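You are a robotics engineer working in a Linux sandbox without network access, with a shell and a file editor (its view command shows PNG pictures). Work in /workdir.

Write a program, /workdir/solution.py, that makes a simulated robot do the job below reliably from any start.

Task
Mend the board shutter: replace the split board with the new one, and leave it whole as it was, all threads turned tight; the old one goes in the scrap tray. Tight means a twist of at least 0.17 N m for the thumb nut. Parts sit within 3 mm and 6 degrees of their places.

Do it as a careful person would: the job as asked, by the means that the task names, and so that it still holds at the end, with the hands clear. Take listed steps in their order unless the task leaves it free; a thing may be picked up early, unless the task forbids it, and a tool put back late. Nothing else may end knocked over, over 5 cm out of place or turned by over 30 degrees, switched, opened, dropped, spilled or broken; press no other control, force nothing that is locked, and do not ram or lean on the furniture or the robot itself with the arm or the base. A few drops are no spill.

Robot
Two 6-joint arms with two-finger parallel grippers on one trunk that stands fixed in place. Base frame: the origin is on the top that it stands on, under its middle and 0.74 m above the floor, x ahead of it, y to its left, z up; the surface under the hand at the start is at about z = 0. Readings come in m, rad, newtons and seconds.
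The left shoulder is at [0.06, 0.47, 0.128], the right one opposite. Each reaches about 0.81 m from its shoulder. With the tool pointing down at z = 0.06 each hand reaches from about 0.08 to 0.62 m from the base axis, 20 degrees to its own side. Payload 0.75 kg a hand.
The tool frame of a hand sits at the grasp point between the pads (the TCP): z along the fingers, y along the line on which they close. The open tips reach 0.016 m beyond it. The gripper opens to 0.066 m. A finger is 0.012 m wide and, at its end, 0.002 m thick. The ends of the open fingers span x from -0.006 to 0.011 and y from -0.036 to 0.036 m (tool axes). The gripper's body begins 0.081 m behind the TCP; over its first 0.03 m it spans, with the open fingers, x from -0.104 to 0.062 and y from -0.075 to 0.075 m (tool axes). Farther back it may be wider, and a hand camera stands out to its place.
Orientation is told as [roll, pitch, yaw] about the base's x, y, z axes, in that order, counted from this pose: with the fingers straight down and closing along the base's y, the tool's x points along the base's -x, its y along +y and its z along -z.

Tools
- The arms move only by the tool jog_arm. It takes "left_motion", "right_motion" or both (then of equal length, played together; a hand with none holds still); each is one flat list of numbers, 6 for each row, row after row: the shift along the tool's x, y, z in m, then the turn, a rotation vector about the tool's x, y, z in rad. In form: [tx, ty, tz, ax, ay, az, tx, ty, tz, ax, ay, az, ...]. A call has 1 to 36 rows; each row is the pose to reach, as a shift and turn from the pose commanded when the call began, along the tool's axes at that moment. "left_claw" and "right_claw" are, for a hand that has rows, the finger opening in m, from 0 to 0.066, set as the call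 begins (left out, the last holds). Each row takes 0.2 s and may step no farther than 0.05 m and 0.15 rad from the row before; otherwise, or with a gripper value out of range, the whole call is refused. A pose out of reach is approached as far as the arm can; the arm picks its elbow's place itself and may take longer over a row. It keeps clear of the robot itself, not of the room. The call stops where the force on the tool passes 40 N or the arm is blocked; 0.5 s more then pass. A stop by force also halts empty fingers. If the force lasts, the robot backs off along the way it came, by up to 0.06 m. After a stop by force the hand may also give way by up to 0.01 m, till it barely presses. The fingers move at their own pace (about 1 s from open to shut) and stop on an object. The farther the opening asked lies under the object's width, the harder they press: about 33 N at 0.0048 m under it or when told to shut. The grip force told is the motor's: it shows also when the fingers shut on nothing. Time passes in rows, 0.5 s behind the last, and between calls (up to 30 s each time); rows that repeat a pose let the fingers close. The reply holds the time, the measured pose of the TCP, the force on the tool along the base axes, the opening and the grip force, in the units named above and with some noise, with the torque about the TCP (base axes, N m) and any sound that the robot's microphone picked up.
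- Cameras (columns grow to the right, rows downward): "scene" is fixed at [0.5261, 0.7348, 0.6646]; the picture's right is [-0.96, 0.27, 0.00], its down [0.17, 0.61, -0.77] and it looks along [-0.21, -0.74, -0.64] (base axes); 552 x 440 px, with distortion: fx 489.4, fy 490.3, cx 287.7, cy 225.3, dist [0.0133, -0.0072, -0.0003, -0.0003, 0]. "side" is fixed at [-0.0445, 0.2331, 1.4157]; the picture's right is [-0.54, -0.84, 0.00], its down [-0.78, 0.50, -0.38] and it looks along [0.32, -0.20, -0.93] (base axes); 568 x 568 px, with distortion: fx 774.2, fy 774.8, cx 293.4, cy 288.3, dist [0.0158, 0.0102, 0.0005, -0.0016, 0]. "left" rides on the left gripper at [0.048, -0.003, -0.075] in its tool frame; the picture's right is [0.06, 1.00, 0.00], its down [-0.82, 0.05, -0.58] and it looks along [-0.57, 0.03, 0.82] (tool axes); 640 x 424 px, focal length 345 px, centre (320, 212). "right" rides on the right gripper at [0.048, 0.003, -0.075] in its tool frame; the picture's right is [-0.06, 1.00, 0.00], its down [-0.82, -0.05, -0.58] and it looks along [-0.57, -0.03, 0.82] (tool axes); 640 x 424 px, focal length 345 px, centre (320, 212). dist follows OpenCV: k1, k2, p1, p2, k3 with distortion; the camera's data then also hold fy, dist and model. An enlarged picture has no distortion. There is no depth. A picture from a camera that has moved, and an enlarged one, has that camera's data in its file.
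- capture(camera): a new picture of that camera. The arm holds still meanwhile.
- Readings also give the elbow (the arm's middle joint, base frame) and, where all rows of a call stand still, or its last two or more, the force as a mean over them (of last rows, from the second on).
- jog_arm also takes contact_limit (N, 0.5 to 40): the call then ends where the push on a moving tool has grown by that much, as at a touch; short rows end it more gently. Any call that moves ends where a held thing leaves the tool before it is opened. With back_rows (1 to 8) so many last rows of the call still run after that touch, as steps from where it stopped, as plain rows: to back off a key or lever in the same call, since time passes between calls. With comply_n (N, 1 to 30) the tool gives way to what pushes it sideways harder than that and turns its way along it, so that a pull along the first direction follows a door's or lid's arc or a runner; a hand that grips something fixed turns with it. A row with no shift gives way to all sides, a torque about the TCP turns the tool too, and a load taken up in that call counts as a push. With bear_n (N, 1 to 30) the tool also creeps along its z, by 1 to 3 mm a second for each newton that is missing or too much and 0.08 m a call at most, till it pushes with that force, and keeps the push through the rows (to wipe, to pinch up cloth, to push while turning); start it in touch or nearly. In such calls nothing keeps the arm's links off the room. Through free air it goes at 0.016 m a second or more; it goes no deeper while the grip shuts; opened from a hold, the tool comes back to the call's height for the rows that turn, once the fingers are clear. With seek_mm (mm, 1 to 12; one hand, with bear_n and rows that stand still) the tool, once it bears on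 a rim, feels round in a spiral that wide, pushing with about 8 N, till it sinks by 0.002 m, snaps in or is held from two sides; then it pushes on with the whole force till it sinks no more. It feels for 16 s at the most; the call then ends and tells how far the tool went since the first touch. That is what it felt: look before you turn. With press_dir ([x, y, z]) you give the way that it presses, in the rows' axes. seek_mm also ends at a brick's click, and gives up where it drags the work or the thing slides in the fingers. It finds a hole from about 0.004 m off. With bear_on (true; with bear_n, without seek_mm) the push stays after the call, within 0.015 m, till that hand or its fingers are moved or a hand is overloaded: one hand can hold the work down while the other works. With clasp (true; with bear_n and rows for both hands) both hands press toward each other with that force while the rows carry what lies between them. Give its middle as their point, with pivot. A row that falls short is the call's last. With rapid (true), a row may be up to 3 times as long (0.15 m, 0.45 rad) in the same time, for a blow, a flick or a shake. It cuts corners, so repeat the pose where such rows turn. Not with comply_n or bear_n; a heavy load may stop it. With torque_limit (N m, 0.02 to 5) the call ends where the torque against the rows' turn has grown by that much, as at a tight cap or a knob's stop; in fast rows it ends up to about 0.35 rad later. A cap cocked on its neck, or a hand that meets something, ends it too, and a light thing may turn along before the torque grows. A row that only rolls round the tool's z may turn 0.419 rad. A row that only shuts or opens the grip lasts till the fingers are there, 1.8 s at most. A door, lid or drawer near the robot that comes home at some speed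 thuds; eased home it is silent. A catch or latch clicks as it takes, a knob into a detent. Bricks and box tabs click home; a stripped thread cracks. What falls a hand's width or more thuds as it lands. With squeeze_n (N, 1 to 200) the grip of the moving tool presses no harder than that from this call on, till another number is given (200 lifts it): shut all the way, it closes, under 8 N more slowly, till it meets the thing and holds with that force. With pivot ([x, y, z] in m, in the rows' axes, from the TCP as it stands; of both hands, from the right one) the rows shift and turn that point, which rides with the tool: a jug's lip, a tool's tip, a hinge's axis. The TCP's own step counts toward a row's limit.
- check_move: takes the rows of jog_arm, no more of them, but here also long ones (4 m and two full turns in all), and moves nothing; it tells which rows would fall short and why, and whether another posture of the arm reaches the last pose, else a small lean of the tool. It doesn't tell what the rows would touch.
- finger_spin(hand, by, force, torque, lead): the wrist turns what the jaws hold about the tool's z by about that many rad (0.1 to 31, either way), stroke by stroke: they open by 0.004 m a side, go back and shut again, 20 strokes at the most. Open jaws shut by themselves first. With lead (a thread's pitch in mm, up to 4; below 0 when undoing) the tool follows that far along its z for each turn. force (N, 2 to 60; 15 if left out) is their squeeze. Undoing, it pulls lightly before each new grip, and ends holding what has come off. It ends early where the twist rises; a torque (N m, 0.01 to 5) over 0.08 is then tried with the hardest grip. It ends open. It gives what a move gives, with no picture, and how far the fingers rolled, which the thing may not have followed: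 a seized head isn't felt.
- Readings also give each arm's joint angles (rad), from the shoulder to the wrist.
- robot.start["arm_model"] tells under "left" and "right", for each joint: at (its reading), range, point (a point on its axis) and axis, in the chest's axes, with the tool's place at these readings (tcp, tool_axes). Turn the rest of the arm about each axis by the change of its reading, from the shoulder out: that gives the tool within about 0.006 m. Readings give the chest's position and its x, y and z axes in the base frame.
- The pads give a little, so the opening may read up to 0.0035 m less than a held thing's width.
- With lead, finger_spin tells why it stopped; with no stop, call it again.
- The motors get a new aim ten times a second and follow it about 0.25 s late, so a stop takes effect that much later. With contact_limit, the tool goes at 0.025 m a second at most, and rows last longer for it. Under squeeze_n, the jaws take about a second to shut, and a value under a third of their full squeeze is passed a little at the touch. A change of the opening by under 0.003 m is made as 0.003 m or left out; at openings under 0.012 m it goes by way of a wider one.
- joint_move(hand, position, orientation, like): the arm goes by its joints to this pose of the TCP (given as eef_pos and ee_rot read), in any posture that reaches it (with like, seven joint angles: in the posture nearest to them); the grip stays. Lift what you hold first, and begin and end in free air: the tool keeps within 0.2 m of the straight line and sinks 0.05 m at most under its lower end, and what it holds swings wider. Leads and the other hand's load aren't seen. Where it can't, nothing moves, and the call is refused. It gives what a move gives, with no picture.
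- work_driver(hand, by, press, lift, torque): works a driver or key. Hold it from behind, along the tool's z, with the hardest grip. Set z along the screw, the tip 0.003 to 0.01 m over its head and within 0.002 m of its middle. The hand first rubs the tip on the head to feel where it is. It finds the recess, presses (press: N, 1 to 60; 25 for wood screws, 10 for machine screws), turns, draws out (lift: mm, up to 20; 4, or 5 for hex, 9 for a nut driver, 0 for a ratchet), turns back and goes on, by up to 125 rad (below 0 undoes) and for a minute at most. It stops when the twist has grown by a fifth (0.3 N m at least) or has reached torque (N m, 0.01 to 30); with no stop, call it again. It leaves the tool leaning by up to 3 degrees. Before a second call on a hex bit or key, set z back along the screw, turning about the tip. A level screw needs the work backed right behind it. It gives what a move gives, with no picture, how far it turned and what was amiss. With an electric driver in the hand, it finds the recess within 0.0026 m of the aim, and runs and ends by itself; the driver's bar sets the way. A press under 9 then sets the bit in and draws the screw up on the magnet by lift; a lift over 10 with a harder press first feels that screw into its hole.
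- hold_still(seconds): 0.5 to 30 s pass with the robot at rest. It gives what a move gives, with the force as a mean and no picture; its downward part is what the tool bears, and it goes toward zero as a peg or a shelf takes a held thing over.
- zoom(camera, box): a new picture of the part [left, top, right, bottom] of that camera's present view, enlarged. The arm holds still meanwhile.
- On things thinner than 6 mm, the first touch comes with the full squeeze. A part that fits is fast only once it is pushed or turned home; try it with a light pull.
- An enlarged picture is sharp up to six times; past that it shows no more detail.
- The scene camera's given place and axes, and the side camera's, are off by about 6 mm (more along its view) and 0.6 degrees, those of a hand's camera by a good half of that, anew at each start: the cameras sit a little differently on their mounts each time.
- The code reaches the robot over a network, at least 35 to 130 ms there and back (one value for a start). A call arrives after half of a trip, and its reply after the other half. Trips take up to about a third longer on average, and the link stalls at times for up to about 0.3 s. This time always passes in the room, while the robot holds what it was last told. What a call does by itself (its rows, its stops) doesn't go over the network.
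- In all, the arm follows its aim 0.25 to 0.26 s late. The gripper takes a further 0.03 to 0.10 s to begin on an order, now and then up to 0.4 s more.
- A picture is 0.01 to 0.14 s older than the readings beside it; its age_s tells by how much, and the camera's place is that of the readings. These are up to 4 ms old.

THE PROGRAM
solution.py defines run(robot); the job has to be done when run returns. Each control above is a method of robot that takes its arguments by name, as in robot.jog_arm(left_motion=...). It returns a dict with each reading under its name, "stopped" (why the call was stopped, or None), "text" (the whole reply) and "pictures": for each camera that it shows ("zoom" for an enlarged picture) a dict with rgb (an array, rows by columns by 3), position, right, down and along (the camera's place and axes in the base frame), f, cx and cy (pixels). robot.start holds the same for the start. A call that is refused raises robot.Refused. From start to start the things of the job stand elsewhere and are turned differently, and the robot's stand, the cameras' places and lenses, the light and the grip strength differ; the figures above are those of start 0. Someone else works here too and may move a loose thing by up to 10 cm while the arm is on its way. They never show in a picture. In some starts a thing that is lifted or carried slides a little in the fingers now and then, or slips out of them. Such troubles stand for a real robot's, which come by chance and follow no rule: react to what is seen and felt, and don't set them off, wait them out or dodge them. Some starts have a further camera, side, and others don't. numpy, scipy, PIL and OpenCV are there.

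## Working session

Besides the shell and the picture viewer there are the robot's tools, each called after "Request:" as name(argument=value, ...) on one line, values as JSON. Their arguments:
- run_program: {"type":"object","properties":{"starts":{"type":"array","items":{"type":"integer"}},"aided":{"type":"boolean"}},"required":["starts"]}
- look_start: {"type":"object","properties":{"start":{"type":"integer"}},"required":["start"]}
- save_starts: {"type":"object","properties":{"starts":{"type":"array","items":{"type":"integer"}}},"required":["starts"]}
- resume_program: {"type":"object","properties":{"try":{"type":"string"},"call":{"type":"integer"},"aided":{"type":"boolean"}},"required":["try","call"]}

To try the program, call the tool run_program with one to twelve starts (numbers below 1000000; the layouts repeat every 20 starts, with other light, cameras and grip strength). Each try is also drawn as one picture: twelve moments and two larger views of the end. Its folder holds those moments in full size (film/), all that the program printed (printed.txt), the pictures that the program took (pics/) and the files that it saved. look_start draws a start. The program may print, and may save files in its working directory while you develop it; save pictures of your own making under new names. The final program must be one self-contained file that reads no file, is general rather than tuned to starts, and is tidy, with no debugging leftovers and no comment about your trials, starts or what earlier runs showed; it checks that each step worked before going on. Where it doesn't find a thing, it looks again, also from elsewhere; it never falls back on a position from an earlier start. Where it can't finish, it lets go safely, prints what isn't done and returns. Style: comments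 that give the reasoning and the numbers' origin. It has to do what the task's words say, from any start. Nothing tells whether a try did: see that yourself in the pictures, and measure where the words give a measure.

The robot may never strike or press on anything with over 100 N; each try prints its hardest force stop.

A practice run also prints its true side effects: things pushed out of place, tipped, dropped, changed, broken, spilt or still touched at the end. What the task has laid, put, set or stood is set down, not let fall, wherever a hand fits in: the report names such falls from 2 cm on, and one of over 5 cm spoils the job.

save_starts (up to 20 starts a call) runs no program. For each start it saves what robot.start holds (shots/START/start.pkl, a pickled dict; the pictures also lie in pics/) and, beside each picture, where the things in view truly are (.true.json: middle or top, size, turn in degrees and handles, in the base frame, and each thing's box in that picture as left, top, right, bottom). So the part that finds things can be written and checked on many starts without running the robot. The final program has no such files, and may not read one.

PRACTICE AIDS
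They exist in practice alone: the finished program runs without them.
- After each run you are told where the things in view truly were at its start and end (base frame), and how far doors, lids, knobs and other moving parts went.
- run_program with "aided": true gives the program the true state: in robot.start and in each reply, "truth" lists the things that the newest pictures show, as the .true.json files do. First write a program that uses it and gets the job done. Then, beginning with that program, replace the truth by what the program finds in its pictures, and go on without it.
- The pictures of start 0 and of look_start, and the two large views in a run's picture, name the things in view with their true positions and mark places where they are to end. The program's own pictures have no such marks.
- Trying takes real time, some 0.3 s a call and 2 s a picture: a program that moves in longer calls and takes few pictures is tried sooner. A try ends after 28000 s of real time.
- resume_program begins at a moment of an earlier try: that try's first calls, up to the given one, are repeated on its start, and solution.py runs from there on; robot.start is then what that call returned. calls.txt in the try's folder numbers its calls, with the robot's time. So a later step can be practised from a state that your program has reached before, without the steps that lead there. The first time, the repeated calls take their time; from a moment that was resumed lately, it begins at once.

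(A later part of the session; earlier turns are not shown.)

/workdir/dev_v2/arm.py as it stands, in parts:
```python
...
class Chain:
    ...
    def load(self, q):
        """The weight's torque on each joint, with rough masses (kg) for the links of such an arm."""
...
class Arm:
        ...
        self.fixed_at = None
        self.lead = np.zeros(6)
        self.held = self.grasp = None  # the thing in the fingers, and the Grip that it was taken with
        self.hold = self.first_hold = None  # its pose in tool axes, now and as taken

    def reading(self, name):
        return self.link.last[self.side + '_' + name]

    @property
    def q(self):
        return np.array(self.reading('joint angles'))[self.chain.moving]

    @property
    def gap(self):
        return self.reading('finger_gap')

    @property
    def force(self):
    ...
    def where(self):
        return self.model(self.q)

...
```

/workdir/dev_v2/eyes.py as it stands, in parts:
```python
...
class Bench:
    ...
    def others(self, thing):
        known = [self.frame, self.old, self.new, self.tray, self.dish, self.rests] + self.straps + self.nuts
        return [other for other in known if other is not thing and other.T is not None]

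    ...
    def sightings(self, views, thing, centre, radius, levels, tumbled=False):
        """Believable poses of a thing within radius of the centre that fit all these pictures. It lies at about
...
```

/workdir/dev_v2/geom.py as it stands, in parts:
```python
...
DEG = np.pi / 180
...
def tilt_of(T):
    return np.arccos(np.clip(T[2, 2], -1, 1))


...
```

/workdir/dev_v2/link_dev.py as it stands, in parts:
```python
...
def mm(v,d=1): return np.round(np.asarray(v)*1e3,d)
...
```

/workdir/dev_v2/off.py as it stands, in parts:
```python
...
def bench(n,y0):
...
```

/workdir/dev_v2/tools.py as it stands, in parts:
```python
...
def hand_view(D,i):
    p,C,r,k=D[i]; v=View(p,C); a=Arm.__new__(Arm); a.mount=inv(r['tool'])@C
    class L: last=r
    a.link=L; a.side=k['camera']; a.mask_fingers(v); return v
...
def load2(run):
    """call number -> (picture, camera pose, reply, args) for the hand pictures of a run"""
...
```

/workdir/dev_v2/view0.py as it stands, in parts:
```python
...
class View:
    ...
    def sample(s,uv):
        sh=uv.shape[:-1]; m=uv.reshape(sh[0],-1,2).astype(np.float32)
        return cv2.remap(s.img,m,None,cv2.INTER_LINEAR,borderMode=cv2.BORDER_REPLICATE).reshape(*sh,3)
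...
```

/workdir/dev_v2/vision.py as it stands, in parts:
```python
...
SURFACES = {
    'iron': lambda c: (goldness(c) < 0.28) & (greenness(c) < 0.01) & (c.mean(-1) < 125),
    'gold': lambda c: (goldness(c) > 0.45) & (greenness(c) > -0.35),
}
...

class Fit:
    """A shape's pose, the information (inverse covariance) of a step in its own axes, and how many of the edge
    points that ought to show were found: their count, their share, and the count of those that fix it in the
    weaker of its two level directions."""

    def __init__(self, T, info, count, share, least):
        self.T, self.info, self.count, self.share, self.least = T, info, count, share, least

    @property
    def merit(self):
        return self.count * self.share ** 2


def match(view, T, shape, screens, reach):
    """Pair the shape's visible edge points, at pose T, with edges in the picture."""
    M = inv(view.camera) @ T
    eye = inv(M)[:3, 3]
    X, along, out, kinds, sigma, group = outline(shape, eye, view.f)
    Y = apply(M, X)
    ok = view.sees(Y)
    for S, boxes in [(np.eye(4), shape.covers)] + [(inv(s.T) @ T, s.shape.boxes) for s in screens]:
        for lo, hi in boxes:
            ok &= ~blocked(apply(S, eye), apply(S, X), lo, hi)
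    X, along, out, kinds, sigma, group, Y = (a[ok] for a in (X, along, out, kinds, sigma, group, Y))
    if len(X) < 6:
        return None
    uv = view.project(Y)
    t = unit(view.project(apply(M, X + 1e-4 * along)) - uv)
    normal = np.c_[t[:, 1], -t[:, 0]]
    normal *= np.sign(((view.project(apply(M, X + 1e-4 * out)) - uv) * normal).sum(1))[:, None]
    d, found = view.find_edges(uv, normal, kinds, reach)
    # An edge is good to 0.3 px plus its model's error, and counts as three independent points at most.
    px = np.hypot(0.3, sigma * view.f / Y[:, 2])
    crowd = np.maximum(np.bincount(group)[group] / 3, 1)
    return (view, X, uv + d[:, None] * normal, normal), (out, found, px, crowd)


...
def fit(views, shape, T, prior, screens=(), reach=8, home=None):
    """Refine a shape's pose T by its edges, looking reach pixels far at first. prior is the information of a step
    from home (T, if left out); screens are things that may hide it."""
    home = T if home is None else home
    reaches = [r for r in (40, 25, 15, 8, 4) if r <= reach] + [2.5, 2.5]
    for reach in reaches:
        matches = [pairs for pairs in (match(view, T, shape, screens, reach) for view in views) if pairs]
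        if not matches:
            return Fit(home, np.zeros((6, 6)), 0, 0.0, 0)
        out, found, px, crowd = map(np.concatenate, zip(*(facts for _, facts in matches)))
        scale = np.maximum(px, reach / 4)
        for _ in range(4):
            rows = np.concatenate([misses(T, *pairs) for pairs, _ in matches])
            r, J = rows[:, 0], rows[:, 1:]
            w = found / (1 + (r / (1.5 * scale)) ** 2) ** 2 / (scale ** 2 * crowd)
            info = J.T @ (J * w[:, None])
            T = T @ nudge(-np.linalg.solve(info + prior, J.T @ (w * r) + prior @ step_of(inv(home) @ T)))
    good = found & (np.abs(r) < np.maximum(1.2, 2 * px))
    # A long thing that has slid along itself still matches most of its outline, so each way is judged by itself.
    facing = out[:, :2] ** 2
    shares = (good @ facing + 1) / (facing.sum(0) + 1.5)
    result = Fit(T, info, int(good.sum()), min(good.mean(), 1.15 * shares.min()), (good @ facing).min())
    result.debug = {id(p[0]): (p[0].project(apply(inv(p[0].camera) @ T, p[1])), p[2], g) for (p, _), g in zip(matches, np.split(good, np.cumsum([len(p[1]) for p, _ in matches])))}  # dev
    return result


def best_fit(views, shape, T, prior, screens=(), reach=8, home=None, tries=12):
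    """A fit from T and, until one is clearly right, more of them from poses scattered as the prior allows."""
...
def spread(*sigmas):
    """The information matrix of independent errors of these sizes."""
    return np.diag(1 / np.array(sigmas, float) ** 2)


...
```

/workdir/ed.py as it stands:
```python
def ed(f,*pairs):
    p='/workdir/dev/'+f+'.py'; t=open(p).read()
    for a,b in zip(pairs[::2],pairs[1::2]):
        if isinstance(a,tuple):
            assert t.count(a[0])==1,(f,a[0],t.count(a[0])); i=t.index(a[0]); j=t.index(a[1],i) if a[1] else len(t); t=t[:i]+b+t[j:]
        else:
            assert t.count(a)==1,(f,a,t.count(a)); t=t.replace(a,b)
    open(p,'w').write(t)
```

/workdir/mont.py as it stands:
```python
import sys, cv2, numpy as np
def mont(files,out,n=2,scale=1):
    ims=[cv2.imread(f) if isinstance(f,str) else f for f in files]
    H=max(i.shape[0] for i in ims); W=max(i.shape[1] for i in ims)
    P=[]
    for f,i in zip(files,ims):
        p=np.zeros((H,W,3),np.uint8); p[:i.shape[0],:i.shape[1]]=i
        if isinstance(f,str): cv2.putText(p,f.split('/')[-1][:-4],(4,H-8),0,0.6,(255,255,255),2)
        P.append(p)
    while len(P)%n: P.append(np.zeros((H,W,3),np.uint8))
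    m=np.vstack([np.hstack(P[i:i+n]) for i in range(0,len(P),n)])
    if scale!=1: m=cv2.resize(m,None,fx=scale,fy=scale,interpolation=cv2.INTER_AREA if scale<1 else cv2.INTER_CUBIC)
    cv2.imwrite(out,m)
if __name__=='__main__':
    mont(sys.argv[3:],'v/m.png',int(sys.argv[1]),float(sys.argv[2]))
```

```bash
cd /workdir; awk '$1>=236 && $1<=262' runs/019_start23/out.txt | cut -c1-260; ls runs/019_start23 | grep -E "ov_2[456]"
```

```text
237 t543 hover [-0.9  0.8 -0.3] [-0.7  5.1  0.2]
238 t545 down [-0.4 -0.7  0.3 -0.9  0.  -1.1] short 8.4 [-4.3  3.6  4.9]
241 t548   fix left 0.00 0 px 8.5 surprise [0. 0. 0.] [-0. -0. -0.] at [170.5 259.3  68.7]
241 t548   confirm split board 0.99 114 change [ 0.2  0.7 -1.   3.9  0.9 -0.8] at [170.8 236.5  15.6   3.9   0.9   3.9]
243 t553   fix left 0.00 0 px 9.1 surprise [0. 0. 0.] [-0. -0. -0.] at [140.4 236.7 222.5]
243 t553   scan scrap tray [('0.98', 147, 38, 170.0, 236.0, 12.0, 0), ('0.06', 111, 0, 170.0, 347.0, 11.0, 1), ('0.04', 116, 0, 170.0, 286.0, 11.0, 0)]
243 t553 FOUND scrap tray [169.8 236.1  12.4   2.8   4.8   3.7]
243 t553 in tray [ 29.5 171.4  18. ]
243 t553 ===== 8 fit the new board cpu 36
243 t553   chose right cost 0.25 grip 32 [  0. -25.  19.] lean 0 0 room 17.1
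246 t563   fix right 0.00 0 px 13.2 surprise [0. 0. 0.] [-0. -0. -0.] at [ 170.6 -248.6   83. ]
246 t563   confirm new board 1.00 112 change [ 1.3  0.4 -1.7 -1.4 -2.3  3.3] at [ 170.6 -220.8   24.4    0.6    4.1    1.3]
250 t570 at new board [ 1.   0.6  0.3 -0.7 -0.1  0.7] [ 2.   0.2 -0.3]
252 t574 lifted new board by 19.2 [ 168.9 -245.7   58.6] 0.0542 32.9 [-0.8 -0.5 -2.3]
253 t574   hold new board 0.95 86 change [ 0.4 -0.  -0.3  0.3  2.7 -0.1] hold [ -24.7   -0.   -18.4    1.8    2.4 1570.9] gap 0.0542
253 t574   fix right 0.00 0 px 14.9 surprise [0. 0. 0.] [-0. -0. -0.] at [ 168.9 -245.7   58.6]
254 t580 carried new board [ 32.3 -45.7  60.7] 0.0546 [62. 90. 91. 91. 91. 91. 91. 91. 91.]
255 t580   hold new board 0.45 42 change [ -0.5   0.2   1.   -0.6 -10.2   6.8] hold [ -24.     0.3  -19.6   -5.6   -6.1 1564.1] gap 0.0546
255 t580   hold new board 0.53 55 change [  4.1   0.2   0.9 -12.8  19.5  15.7] hold [ -28.9    0.6  -18.8   27.2    7.5 1555.1] gap 0.0546
255 t580   fix right 0.98 48 px 11.6 surprise [-0.8 -0.2 -1.1] [ 2.2 -4.2  2.6] at [ 30.3 -68.1  81.6]
256 t584 hover [17.7 -8.   1.6] [ -9.2 -15.6 -38.5]
257 t586    ! jog_arm stopped in row 6 (right hand): the force on the tool passed its limit at 40 N (the readings are from after the stop); the commanded pose is now the measured one
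257 t586 PRESSED new board 0 [ 18.   -7.5   4.7  -3.6 -19.1 -38.4] [-1.1  0.3 -0.4]
258 t587   sunk [ 18.   -7.5   4.7  -3.6 -19.1 -38.4] [-0.9 -3.   3.2]
260 t589   hold new board 0.08 9 change [ 0.   0.   0.8 -0.3 59.7 -0.5] hold [ -25.1   -0.1  -17.6   49.    49.  1570.8] gap 0.0559
260 t589   hold new board 0.15 12 change [  -0.4    0.1   -2.8   -0.2 -100.5   -2.1] hold [ -23.4   -0.   -18.   -77.   -76.8 1571.6] gap 0.0559
260 t589   fix right 0.80 104 px 6.0 surprise [ 0.4 -1.5  1.5] [ 3.5  0.9 -3. ] at [  3.2 -26.6  62.1]
ov_241_confirm_split_board.jpg
ov_241_look.jpg
ov_243_look.jpg
ov_243_scan0_scrap_tray.jpg
ov_246_confirm_new_board.jpg
ov_246_look.jpg
ov_253_look.jpg
ov_255_look.jpg
ov_260_look.jpg
```

```bash
cd /workdir; python3 mont.py 2 1.0 runs/019_start23/ov_253_look.jpg runs/019_start23/ov_255_look.jpg runs/019_start23/ov_260_look.jpg runs/019_start23/ov_246_look.jpg; python3 - <<'E'
import pickle,numpy as np
log=pickle.load(open('runs/019_start23/log.pkl','rb'))
for i in range(250,260):
    n,k,r=log[i]
    print(i+1,n,len(k.get('right_motion',[]))//6,r['time'],r['stopped'],r['right_eef_pos'],r['right_wrist_force'],r['right_ft_torque'],r['right_finger_gap'])
E
```

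```text
251 jog_arm 1 571.3 None [0.4708, -0.2973, 0.0431] [1.9, 0.3, 0.5] [-0.07, -0.09, 0.0] 0.0542
252 jog_arm 8 573.5 None [0.4682, -0.298, 0.0582] [-0.8, -0.5, -2.3] [-0.01, -0.07, -0.04] 0.0542
253 capture 0 573.5 None [0.4682, -0.298, 0.0582] [-0.8, -0.5, -2.3] [-0.01, -0.07, -0.04] 0.0542
254 jog_arm 30 580.5 None [0.3276, -0.1184, 0.0812] [-4.9, -28.7, 1.5] [-0.36, 0.03, -0.34] 0.0546
255 capture 0 580.5 None [0.3276, -0.1184, 0.0812] [-4.9, -28.7, 1.5] [-0.36, 0.03, -0.34] 0.0546
256 jog_arm 9 583.8 None [0.3147, -0.0818, 0.0648] [0.1, -32.2, 2.9] [-0.38, -0.12, -0.76] 0.0573
257 jog_arm 6 586.0 stopped in row 6 (right hand): the force on the tool passed its limit at 40 N (the readings are from after the stop); the commanded pose is now the measured one [0.3146, -0.082, 0.0645] [-1.1, 0.3, -0.4] [-0.16, 0.07, -0.02] 0.0573
258 jog_arm 2 587.0 None [0.3146, -0.082, 0.0644] [-0.9, -3.0, 3.2] [-0.16, 0.03, -0.03] 0.0573
259 jog_arm 7 589.0 None [0.3008, -0.0762, 0.0637] [2.3, 0.9, -0.1] [-0.03, -0.01, 0.11] 0.0559
260 capture 0 589.0 None [0.3008, -0.0762, 0.0637] [2.3, 0.9, -0.1] [-0.03, -0.01, 0.11] 0.0559
```

View /workdir/v/m.png

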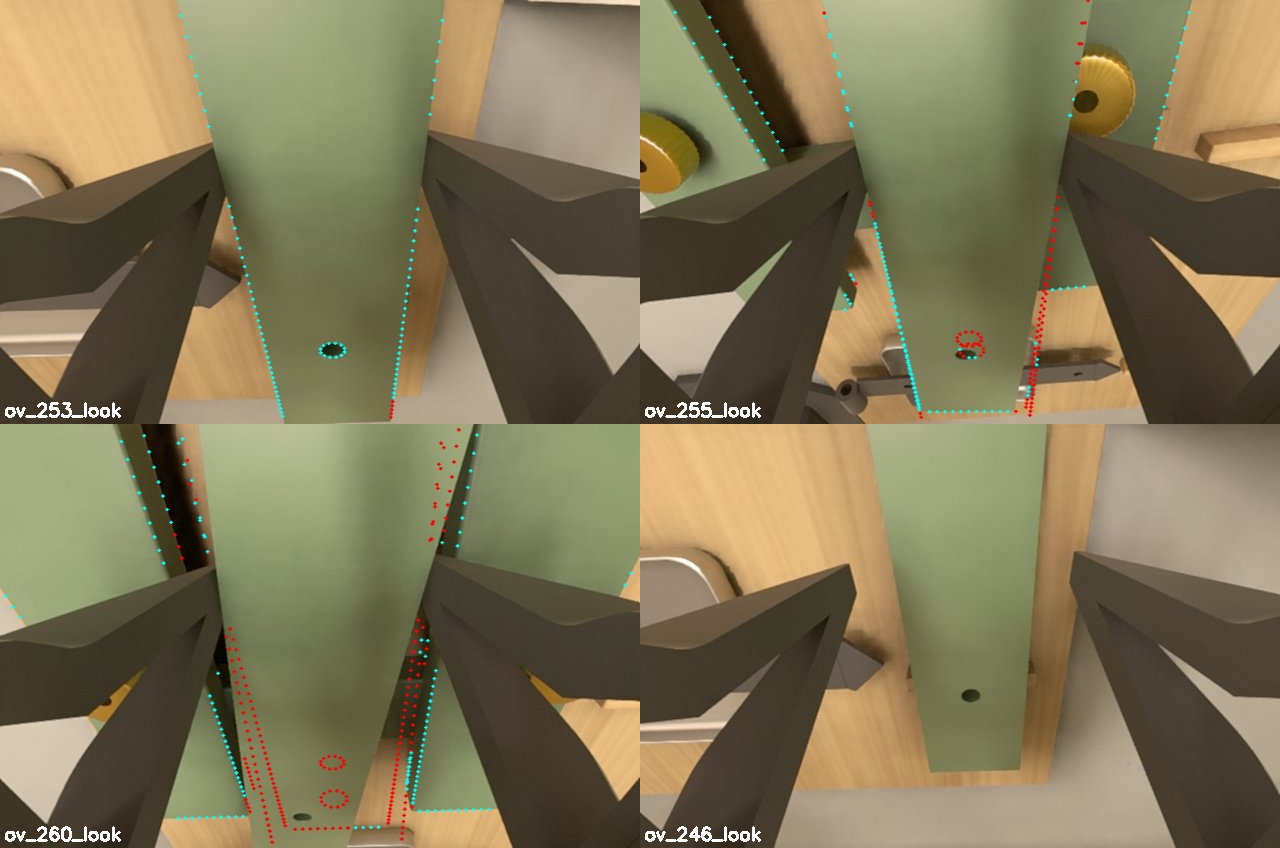

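```bash
cd /workdir; cat > /tmp/a.py <<'E'
from dev.off import *
import dev.vision as V, re, collections
old=V.contrast
def gated(kind,inside,outside):
    s=old(kind,inside,outside)
    return np.where(V.SURFACES[kind](inside),s,-1) if kind in V.SURFACES else s
res=collections.defaultdict(list)
for n in (13,14,15,16,17,19,20,21,22,24):
    run='019_start%d'%n; D,log=load2(run); job=bench(n,-0.055)
    T={t.name:t for t in job.others(None)}
    for l in open('runs/%s/out.txt'%run):
        m=re.match(r'(\d+) t\d+ +(confirm|hold) (.*?) (\d\.\d\d) (\d+) change',l)
        if not m or 'board' in m[3]: continue
        i=int(m[1])
        if i not in D or 'things' not in D[i][2] or float(m[4])<.7: continue
        for k,P in D[i][2]['things'].items(): T[k].T=P
        v=hand_view(D,i); t=T[m[3]]
        prior=spread(0.005,0.005,0.003,0.02,0.02,0.03); scr=job.others(t) if m[2]=='confirm' else ()
        V.contrast=old; a=best_fit([v],t.shape,t.T,prior,scr,15)
        V.contrast=gated; b=best_fit([v],t.shape,t.T,prior,scr,15)
        res[m[2],type(t.shape).__name__].append((a.share,b.share,np.linalg.norm((a.T-b.T)[:3,3])*1e3,n,i))
for k,r in res.items():
    r=np.array(r); print(k,len(r),'old',np.percentile(r[:,0],[0,5,50]).round(2),'new',np.percentile(r[:,1],[0,5,50]).round(2),'shift',np.percentile(r[:,2],[50,95,100]).round(2), r[r[:,1].argsort()[:3]].round(2).tolist())
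E
time python3 - < /tmp/a.py
```

```text
('confirm', 'Nut') 160 old [0.85 0.9  0.96] new [0.71 0.73 0.83] shift [0.23 2.36 4.13] [[0.94, 0.71, 0.11, 21.0, 456.0], [0.94, 0.72, 0.11, 24.0, 471.0], [0.92, 0.72, 0.47, 13.0, 67.0]]
('hold', 'Nut') 169 old [0.86 0.88 1.  ] new [0.79 0.85 0.94] shift [0.04 0.49 1.21] [[1.0, 0.79, 0.37, 22.0, 429.0], [1.0, 0.79, 0.54, 21.0, 423.0], [1.0, 0.82, 0.41, 13.0, 436.0]]
('confirm', 'Strap') 81 old [0.84 0.85 0.9 ] new [0.83 0.84 0.9 ] shift [0.01 0.68 1.17] [[0.84, 0.83, 0.57, 13.0, 180.0], [0.84, 0.84, 0.04, 13.0, 310.0], [0.88, 0.84, 0.07, 14.0, 265.0]]
('hold', 'Strap') 81 old [0.89 0.91 0.95] new [0.79 0.82 0.93] shift [0.01 0.72 0.91] [[0.92, 0.79, 0.29, 21.0, 284.0], [0.92, 0.81, 0.14, 14.0, 288.0], [0.94, 0.81, 0.91, 15.0, 185.0]]
real	0m35.262s
user	0m35.105s
sys	0m0.180s
```

```bash
cd /workdir; awk '$1>=709' runs/019_start23/out.txt | grep -E "scan|FOUND|confirm|chose" | cut -c1-230 | head -60; cat runs/019_start23/calls.txt | sed -n 705,712p | cut -c1-150
```

```text
709 t1408   confirm far right nut 0.88 46 change [ 0.3 -0.6  0.3 -3.2 -3.   0. ] at [  71.3 -105.6   48.3   -3.2   -3.     0. ]
709 t1408   chose right cost 0.12 grip 0 [ 0.   0.  19.5] lean 0 0 room 3.7
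711 t1412   confirm near right nut 0.00 0 change [0. 0. 0. 0. 0. 0.] at [-71.3 -60.1  43.2  -1.2  -1.3  -0.5]
717 t1421   scan near right nut [('0.90', 26, 5, 75.0, -110.0, 46.0, 27), ('0.79', 27, 7, 79.0, -109.0, 48.0, 40), ('0.83', 24, 4, 80.0, -109.0, 47.0, 38)]
723 t1434   scan near right nut [('0.94', 33, 8, 82.0, -107.0, 46.0, 38), ('0.97', 30, 5, 81.0, -104.0, 45.0, 35), ('0.96', 22, 4, 76.0, -102.0, 45.0, 25)]
730 t1455   scan near right nut [('0.62', 82, 39, 70.0, 108.0, 55.0, 24), ('0.58', 73, 34, 71.0, 102.0, 55.0, 23), ('0.65', 52, 21, 107.0, 59.0, 32.0, 36)]
731 t1455   scan near right nut [('0.46', 24, 11, 111.0, 73.0, 53.0, 132), ('0.23', 15, 6, 115.0, 53.0, 58.0, 129), ('0.21', 6, 2, 118.0, 70.0, 35.0, 90)]
731 t1455 FOUND near right nut [107.5  58.9  31.9 -14.6 631.8  44.7]
731 t1455   chose right cost 6.88 grip 35 [-6.2  0.  20.8] lean 25 30 room -1.4
734 t1475   confirm near right nut 0.21 8 change [-0.4 -2.8 -1.4 -0.9 -0.5 -0. ] at [106.4  56.1  31.1 -15.4 631.2  44.9]
741 t1490   scan near right nut [('0.58', 84, 41, 121.0, 64.0, 46.0, 120), ('0.52', 89, 38, 115.0, 172.0, 26.0, 83), ('0.78', 36, 12, 68.0, -98.0, 53.0, 21)]
747 t1504   scan near right nut [('0.42', 54, 21, 222.0, 112.0, 43.0, 131), ('0.42', 50, 21, 222.0, 113.0, 44.0, 132), ('0.43', 46, 18, 201.0, 53.0, 36.0, 72)]
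754 t1524   scan near right nut [('0.72', 51, 25, 189.0, 28.0, 38.0, 64), ('0.92', 23, 7, 150.0, 36.0, 21.0, 64), ('0.52', 52, 19, 258.0, -14.0, 62.0, 138)]
755 t1524   scan near right nut []
755 t1524 FOUND near right nut [ 189.    27.6   38.2 -862.4  867.4 1386.7]
755 t1524   chose right cost 10.28 grip 78 [-8.2  0.  14.8] lean 40 60 room -1.8
757 t1537   confirm near right nut 0.00 0 change [0. 0. 0. 0. 0. 0.] at [ 189.    27.6   38.2 -862.4  867.4 1386.7]
764 t1554   scan near right nut [('0.48', 75, 37, 117.0, 88.0, 52.0, 133), ('0.87', 23, 6, 67.0, -99.0, 54.0, 17), ('0.53', 61, 28, 126.0, 65.0, 38.0, 116)]
770 t1568   scan near right nut [('0.88', 7, 2, 72.0, 89.0, 54.0, 92), ('0.41', 28, 12, 152.0, 50.0, 21.0, 69), ('0.24', 42, 20, 120.0, 184.0, 65.0, 129)]
777 t1588   scan near right nut [('0.94', 45, 21, 150.0, 32.0, 30.0, 62), ('0.56', 31, 13, 200.0, 37.0, 23.0, 68), ('0.41', 38, 18, 265.0, -12.0, 55.0, 140)]
778 t1588   scan near right nut [('0.31', 19, 6, 139.0, 27.0, 42.0, 76), ('0.22', 10, 2, 134.0, 65.0, 50.0, 130), ('0.20', 12, 4, 162.0, 57.0, 46.0, 132)]
778 t1588 FOUND near right nut [ 149.7   32.2   30.2 -851.3  845.1 1405.7]
778 t1588   chose right cost 12.48 grip 88 [ 9.5  0.  10. ] lean 28 90 room -1.7
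780 t1602   confirm near right nut 0.11 4 change [-3.1  0.6 -2.8 -0.2 -0.7 -0. ] at [ 149.1   28.3   31.7 -850.9  844.5 1406.1]
787 t1618   scan near right nut [('1.00', 25, 7, 121.0, 59.0, 11.0, 56), ('0.96', 24, 7, 121.0, 57.0, 10.0, 54), ('0.48', 79, 32, 115.0, 171.0, 31.0, 93)]
788 t1618   scan near right nut [('0.42', 10, 3, 127.0, 79.0, 14.0, 48), ('0.32', 6, 1, 140.0, 79.0, 23.0, 90), ('0.32', 5, 1, 122.0, 76.0, 21.0, 91)]
788 t1618 FOUND near right nut [120.6  59.3  11.1 -19.6 978.9  36.7]
788 t1618   chose right cost 9.52 grip 64 [-8.2  0.  14.8] lean 4 60 room -2.4
705 1404.3 s jog_arm
706 1405.1 s jog_arm
707 1406.4 s jog_arm
708 1408.5 s jog_arm
709 1408.6 s capture
710 1411.8 s jog_arm
711 1411.9 s capture
712 1415.3 s jog_arm
```

```bash
cd /workdir; cp -r dev dev_v2b; cat > /tmp/a.py <<'E'
from ed import ed
ed('vision',
('class Fit:','    @property\n    def merit'),
'''class Fit:
    """A shape's pose, the information (inverse covariance) of a step in its own axes, and how many of the edge
    points that ought to show were found: their count, their share, the count of those that fix it in the weaker
    of its two level directions, and the count of those with a colour inside that the thing can't have."""

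    def __init__(self, T, info, count=0, share=0.0, least=0, stained=0):
        self.T, self.info, self.count, self.share, self.least, self.stained = T, info, count, share, least, stained

''',
'''    return (view, X, uv + d[:, None] * normal, normal), (out, found, px, crowd)''',
'''    inside = view.sample(uv - 5 * normal)
    stained = np.any([(kinds == kind) & ~fits(inside) for kind, fits in SURFACES.items()], 0)
    return (view, X, uv + d[:, None] * normal, normal), (out, found, px, crowd, stained)''',
'return Fit(home, np.zeros((6, 6)), 0, 0.0, 0)','return Fit(home, np.zeros((6, 6)))',
'out, found, px, crowd = map(','out, found, px, crowd, stained = map(',
'(good @ facing).min())\n','(good @ facing).min(), stained[good].sum())\n')
from dev.off import *
import re, collections
res=collections.defaultdict(list)
for n in (13,14,15,16,17,19,20,21,22,24):
    run='019_start%d'%n; D,log=load2(run); job=bench(n,-0.055)
    T={t.name:t for t in job.others(None)}
    for l in open('runs/%s/out.txt'%run):
        m=re.match(r'(\d+) t\d+ +(confirm|hold) (.*?) (\d\.\d\d) (\d+) change',l)
        if not m or 'board' in m[3]: continue
        i=int(m[1])
        if i not in D or 'things' not in D[i][2] or float(m[4])<.7: continue
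        for k,P in D[i][2]['things'].items(): T[k].T=P
        v=hand_view(D,i); t=T[m[3]]
        prior=spread(0.005,0.005,0.003,0.02,0.02,0.03); scr=job.others(t) if m[2]=='confirm' else ()
        a=best_fit([v],t.shape,t.T,prior,scr,15)
        res[m[2],type(t.shape).__name__].append((a.stained/a.count,n,i))
        if m[2]=='confirm' and len(res[m[2],'Nut'])==1: print(a.share,a.count)
for k,r in res.items():
    r=np.array(r); print(k,len(r),np.percentile(r[:,0],[50,95,100]).round(2))
# the searches of start 23
run='019_start23'; D,log=load2(run); job=bench(23,-0.055); T={t.name:t for t in job.others(None)}
job.link.say=lambda *a:None
for i in sorted(D):
    r=D[i][2]
    if i>709 and 'scan' in r and r['scan'][1]==3:
        name,k,c,rad,lev,tum=r['scan']; ids=[j for j in sorted(D) if j<=i][-3:]
        for kk,P in r['things'].items(): T[kk].T=P
        vs=[hand_view(D,j) for j in ids]
        fs=job.sightings(vs,T[name],c,rad,lev,tum)
        print(i,np.round(c,2),[(round(f.share,2),f.count,int(f.stained),mm(f.T[:3,3],0).tolist(),round(tilt_of(f.T)/DEG)) for f in fs])
E
time python3 - < /tmp/a.py
```

```text
0.9615384615384616 50
('confirm', 'Nut') 160 [0.02 0.12 0.16]
('hold', 'Nut') 169 [0.   0.06 0.09]
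('confirm', 'Strap') 81 [0.   0.02 0.08]
('hold', 'Strap') 81 [0.   0.03 0.05]
717 [-0.07 -0.06] []
723 [-0.06 -0.11] []
730 [-0.06  0.11] [(np.float64(0.65), 52, 46, [107.0, 59.0, 32.0], 36)]
741 [0.11 0.06] []
747 [0.15 0.11] []
754 [ 0.15 -0.11] [(np.float64(0.92), 23, 11, [150.0, 36.0, 21.0], 64), (np.float64(0.72), 51, 33, [189.0, 28.0, 38.0], 64)]
764 [0.19 0.03] []
770 [0.15 0.11] []
777 [ 0.15 -0.11] [(np.float64(0.94), 45, 33, [150.0, 32.0, 30.0], 62)]
787 [0.15 0.03] [(np.float64(1.0), 25, 25, [121.0, 59.0, 11.0], 56), (np.float64(0.96), 24, 24, [121.0, 57.0, 10.0], 54)]
real	1m8.750s
user	1m8.584s
sys	0m0.328s
```

```bash
cd /workdir; awk '$1>=456 && $1<=560' runs/019_start23/out.txt | grep -vE "  fix|hover" | cut -c1-200 | head -70; python3 mont.py 2 1.0 runs/019_start23/ov_486_confirm_left_strap.jpg runs/019_start23/ov_515_confirm_left_strap.jpg
```

```text
456 t880    ! jog_arm stopped in row 10 (left hand): the held thing left the tool; the commanded pose is now the measured one
456 t880 carried left strap [  2.2 230.1  62.2] 0.0 [67. 67. 67. 70. 70. 83. 84.]
456 t880 LOST left strap the fingers are 0 mm apart
464 t891   scan left strap [('0.93', 311, 46, 0.0, 255.0, 22.0, 2), ('0.93', 310, 45, 0.0, 255.0, 22.0, 0), ('0.93', 310, 45, 0.0, 255.0, 22.0, 1)]
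464 t891 FOUND left strap [  0.  255.1  21.9 -24.9   8.   11. ]
464 t891   chose left cost 0.34 grip 0 [-32.5   0.   12. ] lean 0 0 room 5.9
466 t913   confirm left strap 1.00 94 change [ 0.5 -1.2 -0.4  8.2  1.8 -2. ] at [  0.6 253.9  21.6 -16.7   9.8   9. ]
468 t917 at left strap [ 0.8 -0.8 -0.1  1.3 -1.   3.4] [0.2 0.4 0.4]
470 t921 lifted left strap by 35.5 [-32.4 252.8  67.6] 0.0296 32.8 [ 0.6 -0.5 -3.4]
471 t921   hold left strap 0.92 82 change [-0.3  0.  -0.1 -0.9  4.2 -1. ] hold [ 33.6   0.1 -12.1   0.9   4.2   1. ] gap 0.0296
472 t925 carried left strap [  1.1 103.8  75.7] 0.0296 [69. 70. 70. 84. 85.]
473 t925   hold left strap 0.96 86 change [ 0.1  0.  -0.2 -0.1  1.3  0. ] hold [ 33.5   0.1 -12.    1.    5.5   1. ] gap 0.0296
481 t936 PRESSED left strap 0 [-0.6 -0.  -3.8  7.9  0.3 -5. ] [-1.7  2.7 -0.8]
482 t937   sunk [-0.4 -0.3 -8.  14.2  3.3 -2.1] [-1.2  2.2  1.9]
483 t939 seated left strap [ 0.  -2.6  6.6 -5.5 -3.9 -9.6] [-1.6  3.   7.9]
486 t942   confirm left strap 0.26 50 change [  7.   -4.8   3.4  -0.2  -1.7 -43.3] at [  6.6  99.9  47.4  -0.2  -1.7 -43.3]
486 t942 NOT CONFIRMED left strap
492 t950   scan left strap [('0.98', 315, 39, -1.0, 100.0, 53.0, 5), ('0.96', 308, 36, -1.0, 100.0, 53.0, 5), ('0.92', 298, 38, -1.0, 100.0, 55.0, 9)]
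492 t950 FOUND left strap [ -0.7  99.6  53.  -60.4 -67.7 -62.4]
492 t950   chose left cost 0.37 grip 0 [-32.5   0.   12. ] lean 5 0 room 1.2
494 t972   confirm left strap 0.90 87 change [-0.1 -0.4  0.1 15.8 -8.5 -0.2] at [ -0.8  99.1  53.1 -44.9 -76.6 -61.9]
498 t978 at left strap [ 0.3 -0.1 -0.3  1.4 -1.9 -0.4] [-0.9  0.5  0.6]
500 t982 lifted left strap by 26.1 [-35.  101.9  83.8] 0.0296 33.4 [ 1.1 -0.7 -4.1]
501 t982   hold left strap 0.94 84 change [-0.3  0.1 -0.  -7.2 -1.4  2.5] hold [ 33.5  -0.  -12.5   7.2  -1.4  -2.5] gap 0.0296
502 t984 carried left strap [ -1.3 103.1  83.6] 0.0296 [89. 89.]
503 t984   hold left strap 0.94 85 change [-0.1 -0.   0.3 -0.  -1.4  0.3] hold [ 33.6  -0.  -12.7   7.2  -2.8  -2.8] gap 0.0296
510 t994 PRESSED left strap 0 [ 1.1 -1.5 -0.5 -2.4 -5.  -1.4] [ 0.6  1.4 -0.8]
511 t995   sunk [ 0.  -0.  -6.5 11.1  3.7  1.3] [-0.   1.1 -0.2]
512 t997 seated left strap [  0.8  -2.8   6.9 -13.   -6.1  -7.9] [-0.8  1.1  5.7]
515 t1001   confirm left strap 0.51 48 change [  1.1  -1.4   3.7   0.9 -11.9   2.2] at [  1.1 103.6  47.7   0.9 -11.9   2.2]
515 t1001 NOT CONFIRMED left strap
521 t1009   scan left strap [('0.96', 312, 38, 1.0, 103.0, 53.0, 5), ('0.96', 308, 35, 1.0, 103.0, 53.0, 6), ('0.72', 243, 37, 0.0, 103.0, 63.0, 179)]
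521 t1009 FOUND left strap [  0.8 102.9  53.1 -11.2 -78.2 -12.9]
521 t1009   chose left cost 0.34 grip 0 [-32.5   0.   12. ] lean 5 0 room 1.5
523 t1031   confirm left strap 0.95 91 change [ 0.1 -0.3  0.3  4.5 -0.1 -0.4] at [  0.9 102.6  53.4  -6.6 -78.4 -13. ]
530 t1040 at left strap [-0.8  0.3  0.4  1.9 -1.3  0.6] [ 0.  -0.4  0.3]
532 t1044 lifted left strap by 27.2 [-31.8 104.7  86.1] 0.0296 33.1 [-0.2  0.1 -2.9]
533 t1044   hold left strap 0.92 80 change [-0.7  0.  -0.4 -0.9 -3.3 -0.4] hold [ 32.4   0.1 -11.1   0.9  -3.3   0.4] gap 0.0296
534 t1047 carried left strap [ -1.1 103.2  85.6] 0.0296 [89. 89.]
535 t1047   hold left strap 0.99 86 change [ 0.   0.   0.1 -0.9 -0.1 -0.2] hold [ 32.4   0.1 -11.2   1.8  -3.4   0.6] gap 0.0296
543 t1058 PRESSED left strap 0 [-1.6  0.3 -0.4  3.4  1.7  1.1] [-0.3  2.4 -0.2]
544 t1058   sunk [-1.2  0.7 -4.3  8.   6.   1.8] [ 0.4  1.8 -2.5]
545 t1060 seated left strap [-1.1  0.2  2.3 -8.1 -2.  -3.1] [-0.1 -0.  -3. ]
548 t1064   confirm left strap 0.86 82 change [-0.2 -0.8  1.   1.5  5.7 -6.8] at [ -1.5 105.   45.    1.5   5.7  -6.8]
548 t1064 ===== 11 fit and tighten the far left nut cpu 123
548 t1064   chose left cost 0.65 grip 0 [ 0.   0.  19.5] lean 0 0 room 4.0
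550 t1067   confirm far left nut 0.00 0 change [0. 0. 0. 0. 0. 0.] at [71.  59.7 43.5  2.9 -0.8 -0.2]
556 t1075   scan far left nut [('0.90', 139, 65, 51.0, 136.0, 43.0, 3), ('0.90', 139, 65, 51.0, 136.0, 43.0, 3), ('0.90', 138, 66, 50.0, 136.0, 43.0, 5)]
557 t1075   scan far left nut [('0.98', 51, 25, 51.0, 137.0, 42.0, 1), ('0.72', 46, 21, 49.0, 135.0, 65.0, 174), ('0.44', 23, 9, 50.0, 132.0, 46.0, 39)]
557 t1075 FOUND far left nut [ 51.  136.8  41.7   0.    0.    0. ]
557 t1075   chose left cost 1.27 grip 4 [ 0.   0.  19.5] lean 0 0 room 2.2
559 t1087   confirm far left nut 0.73 38 change [-0.4  0.6 -0.1 -3.3  5.3 -0. ] at [ 50.6 137.4  41.6  -3.3   5.3  -0. ]
```

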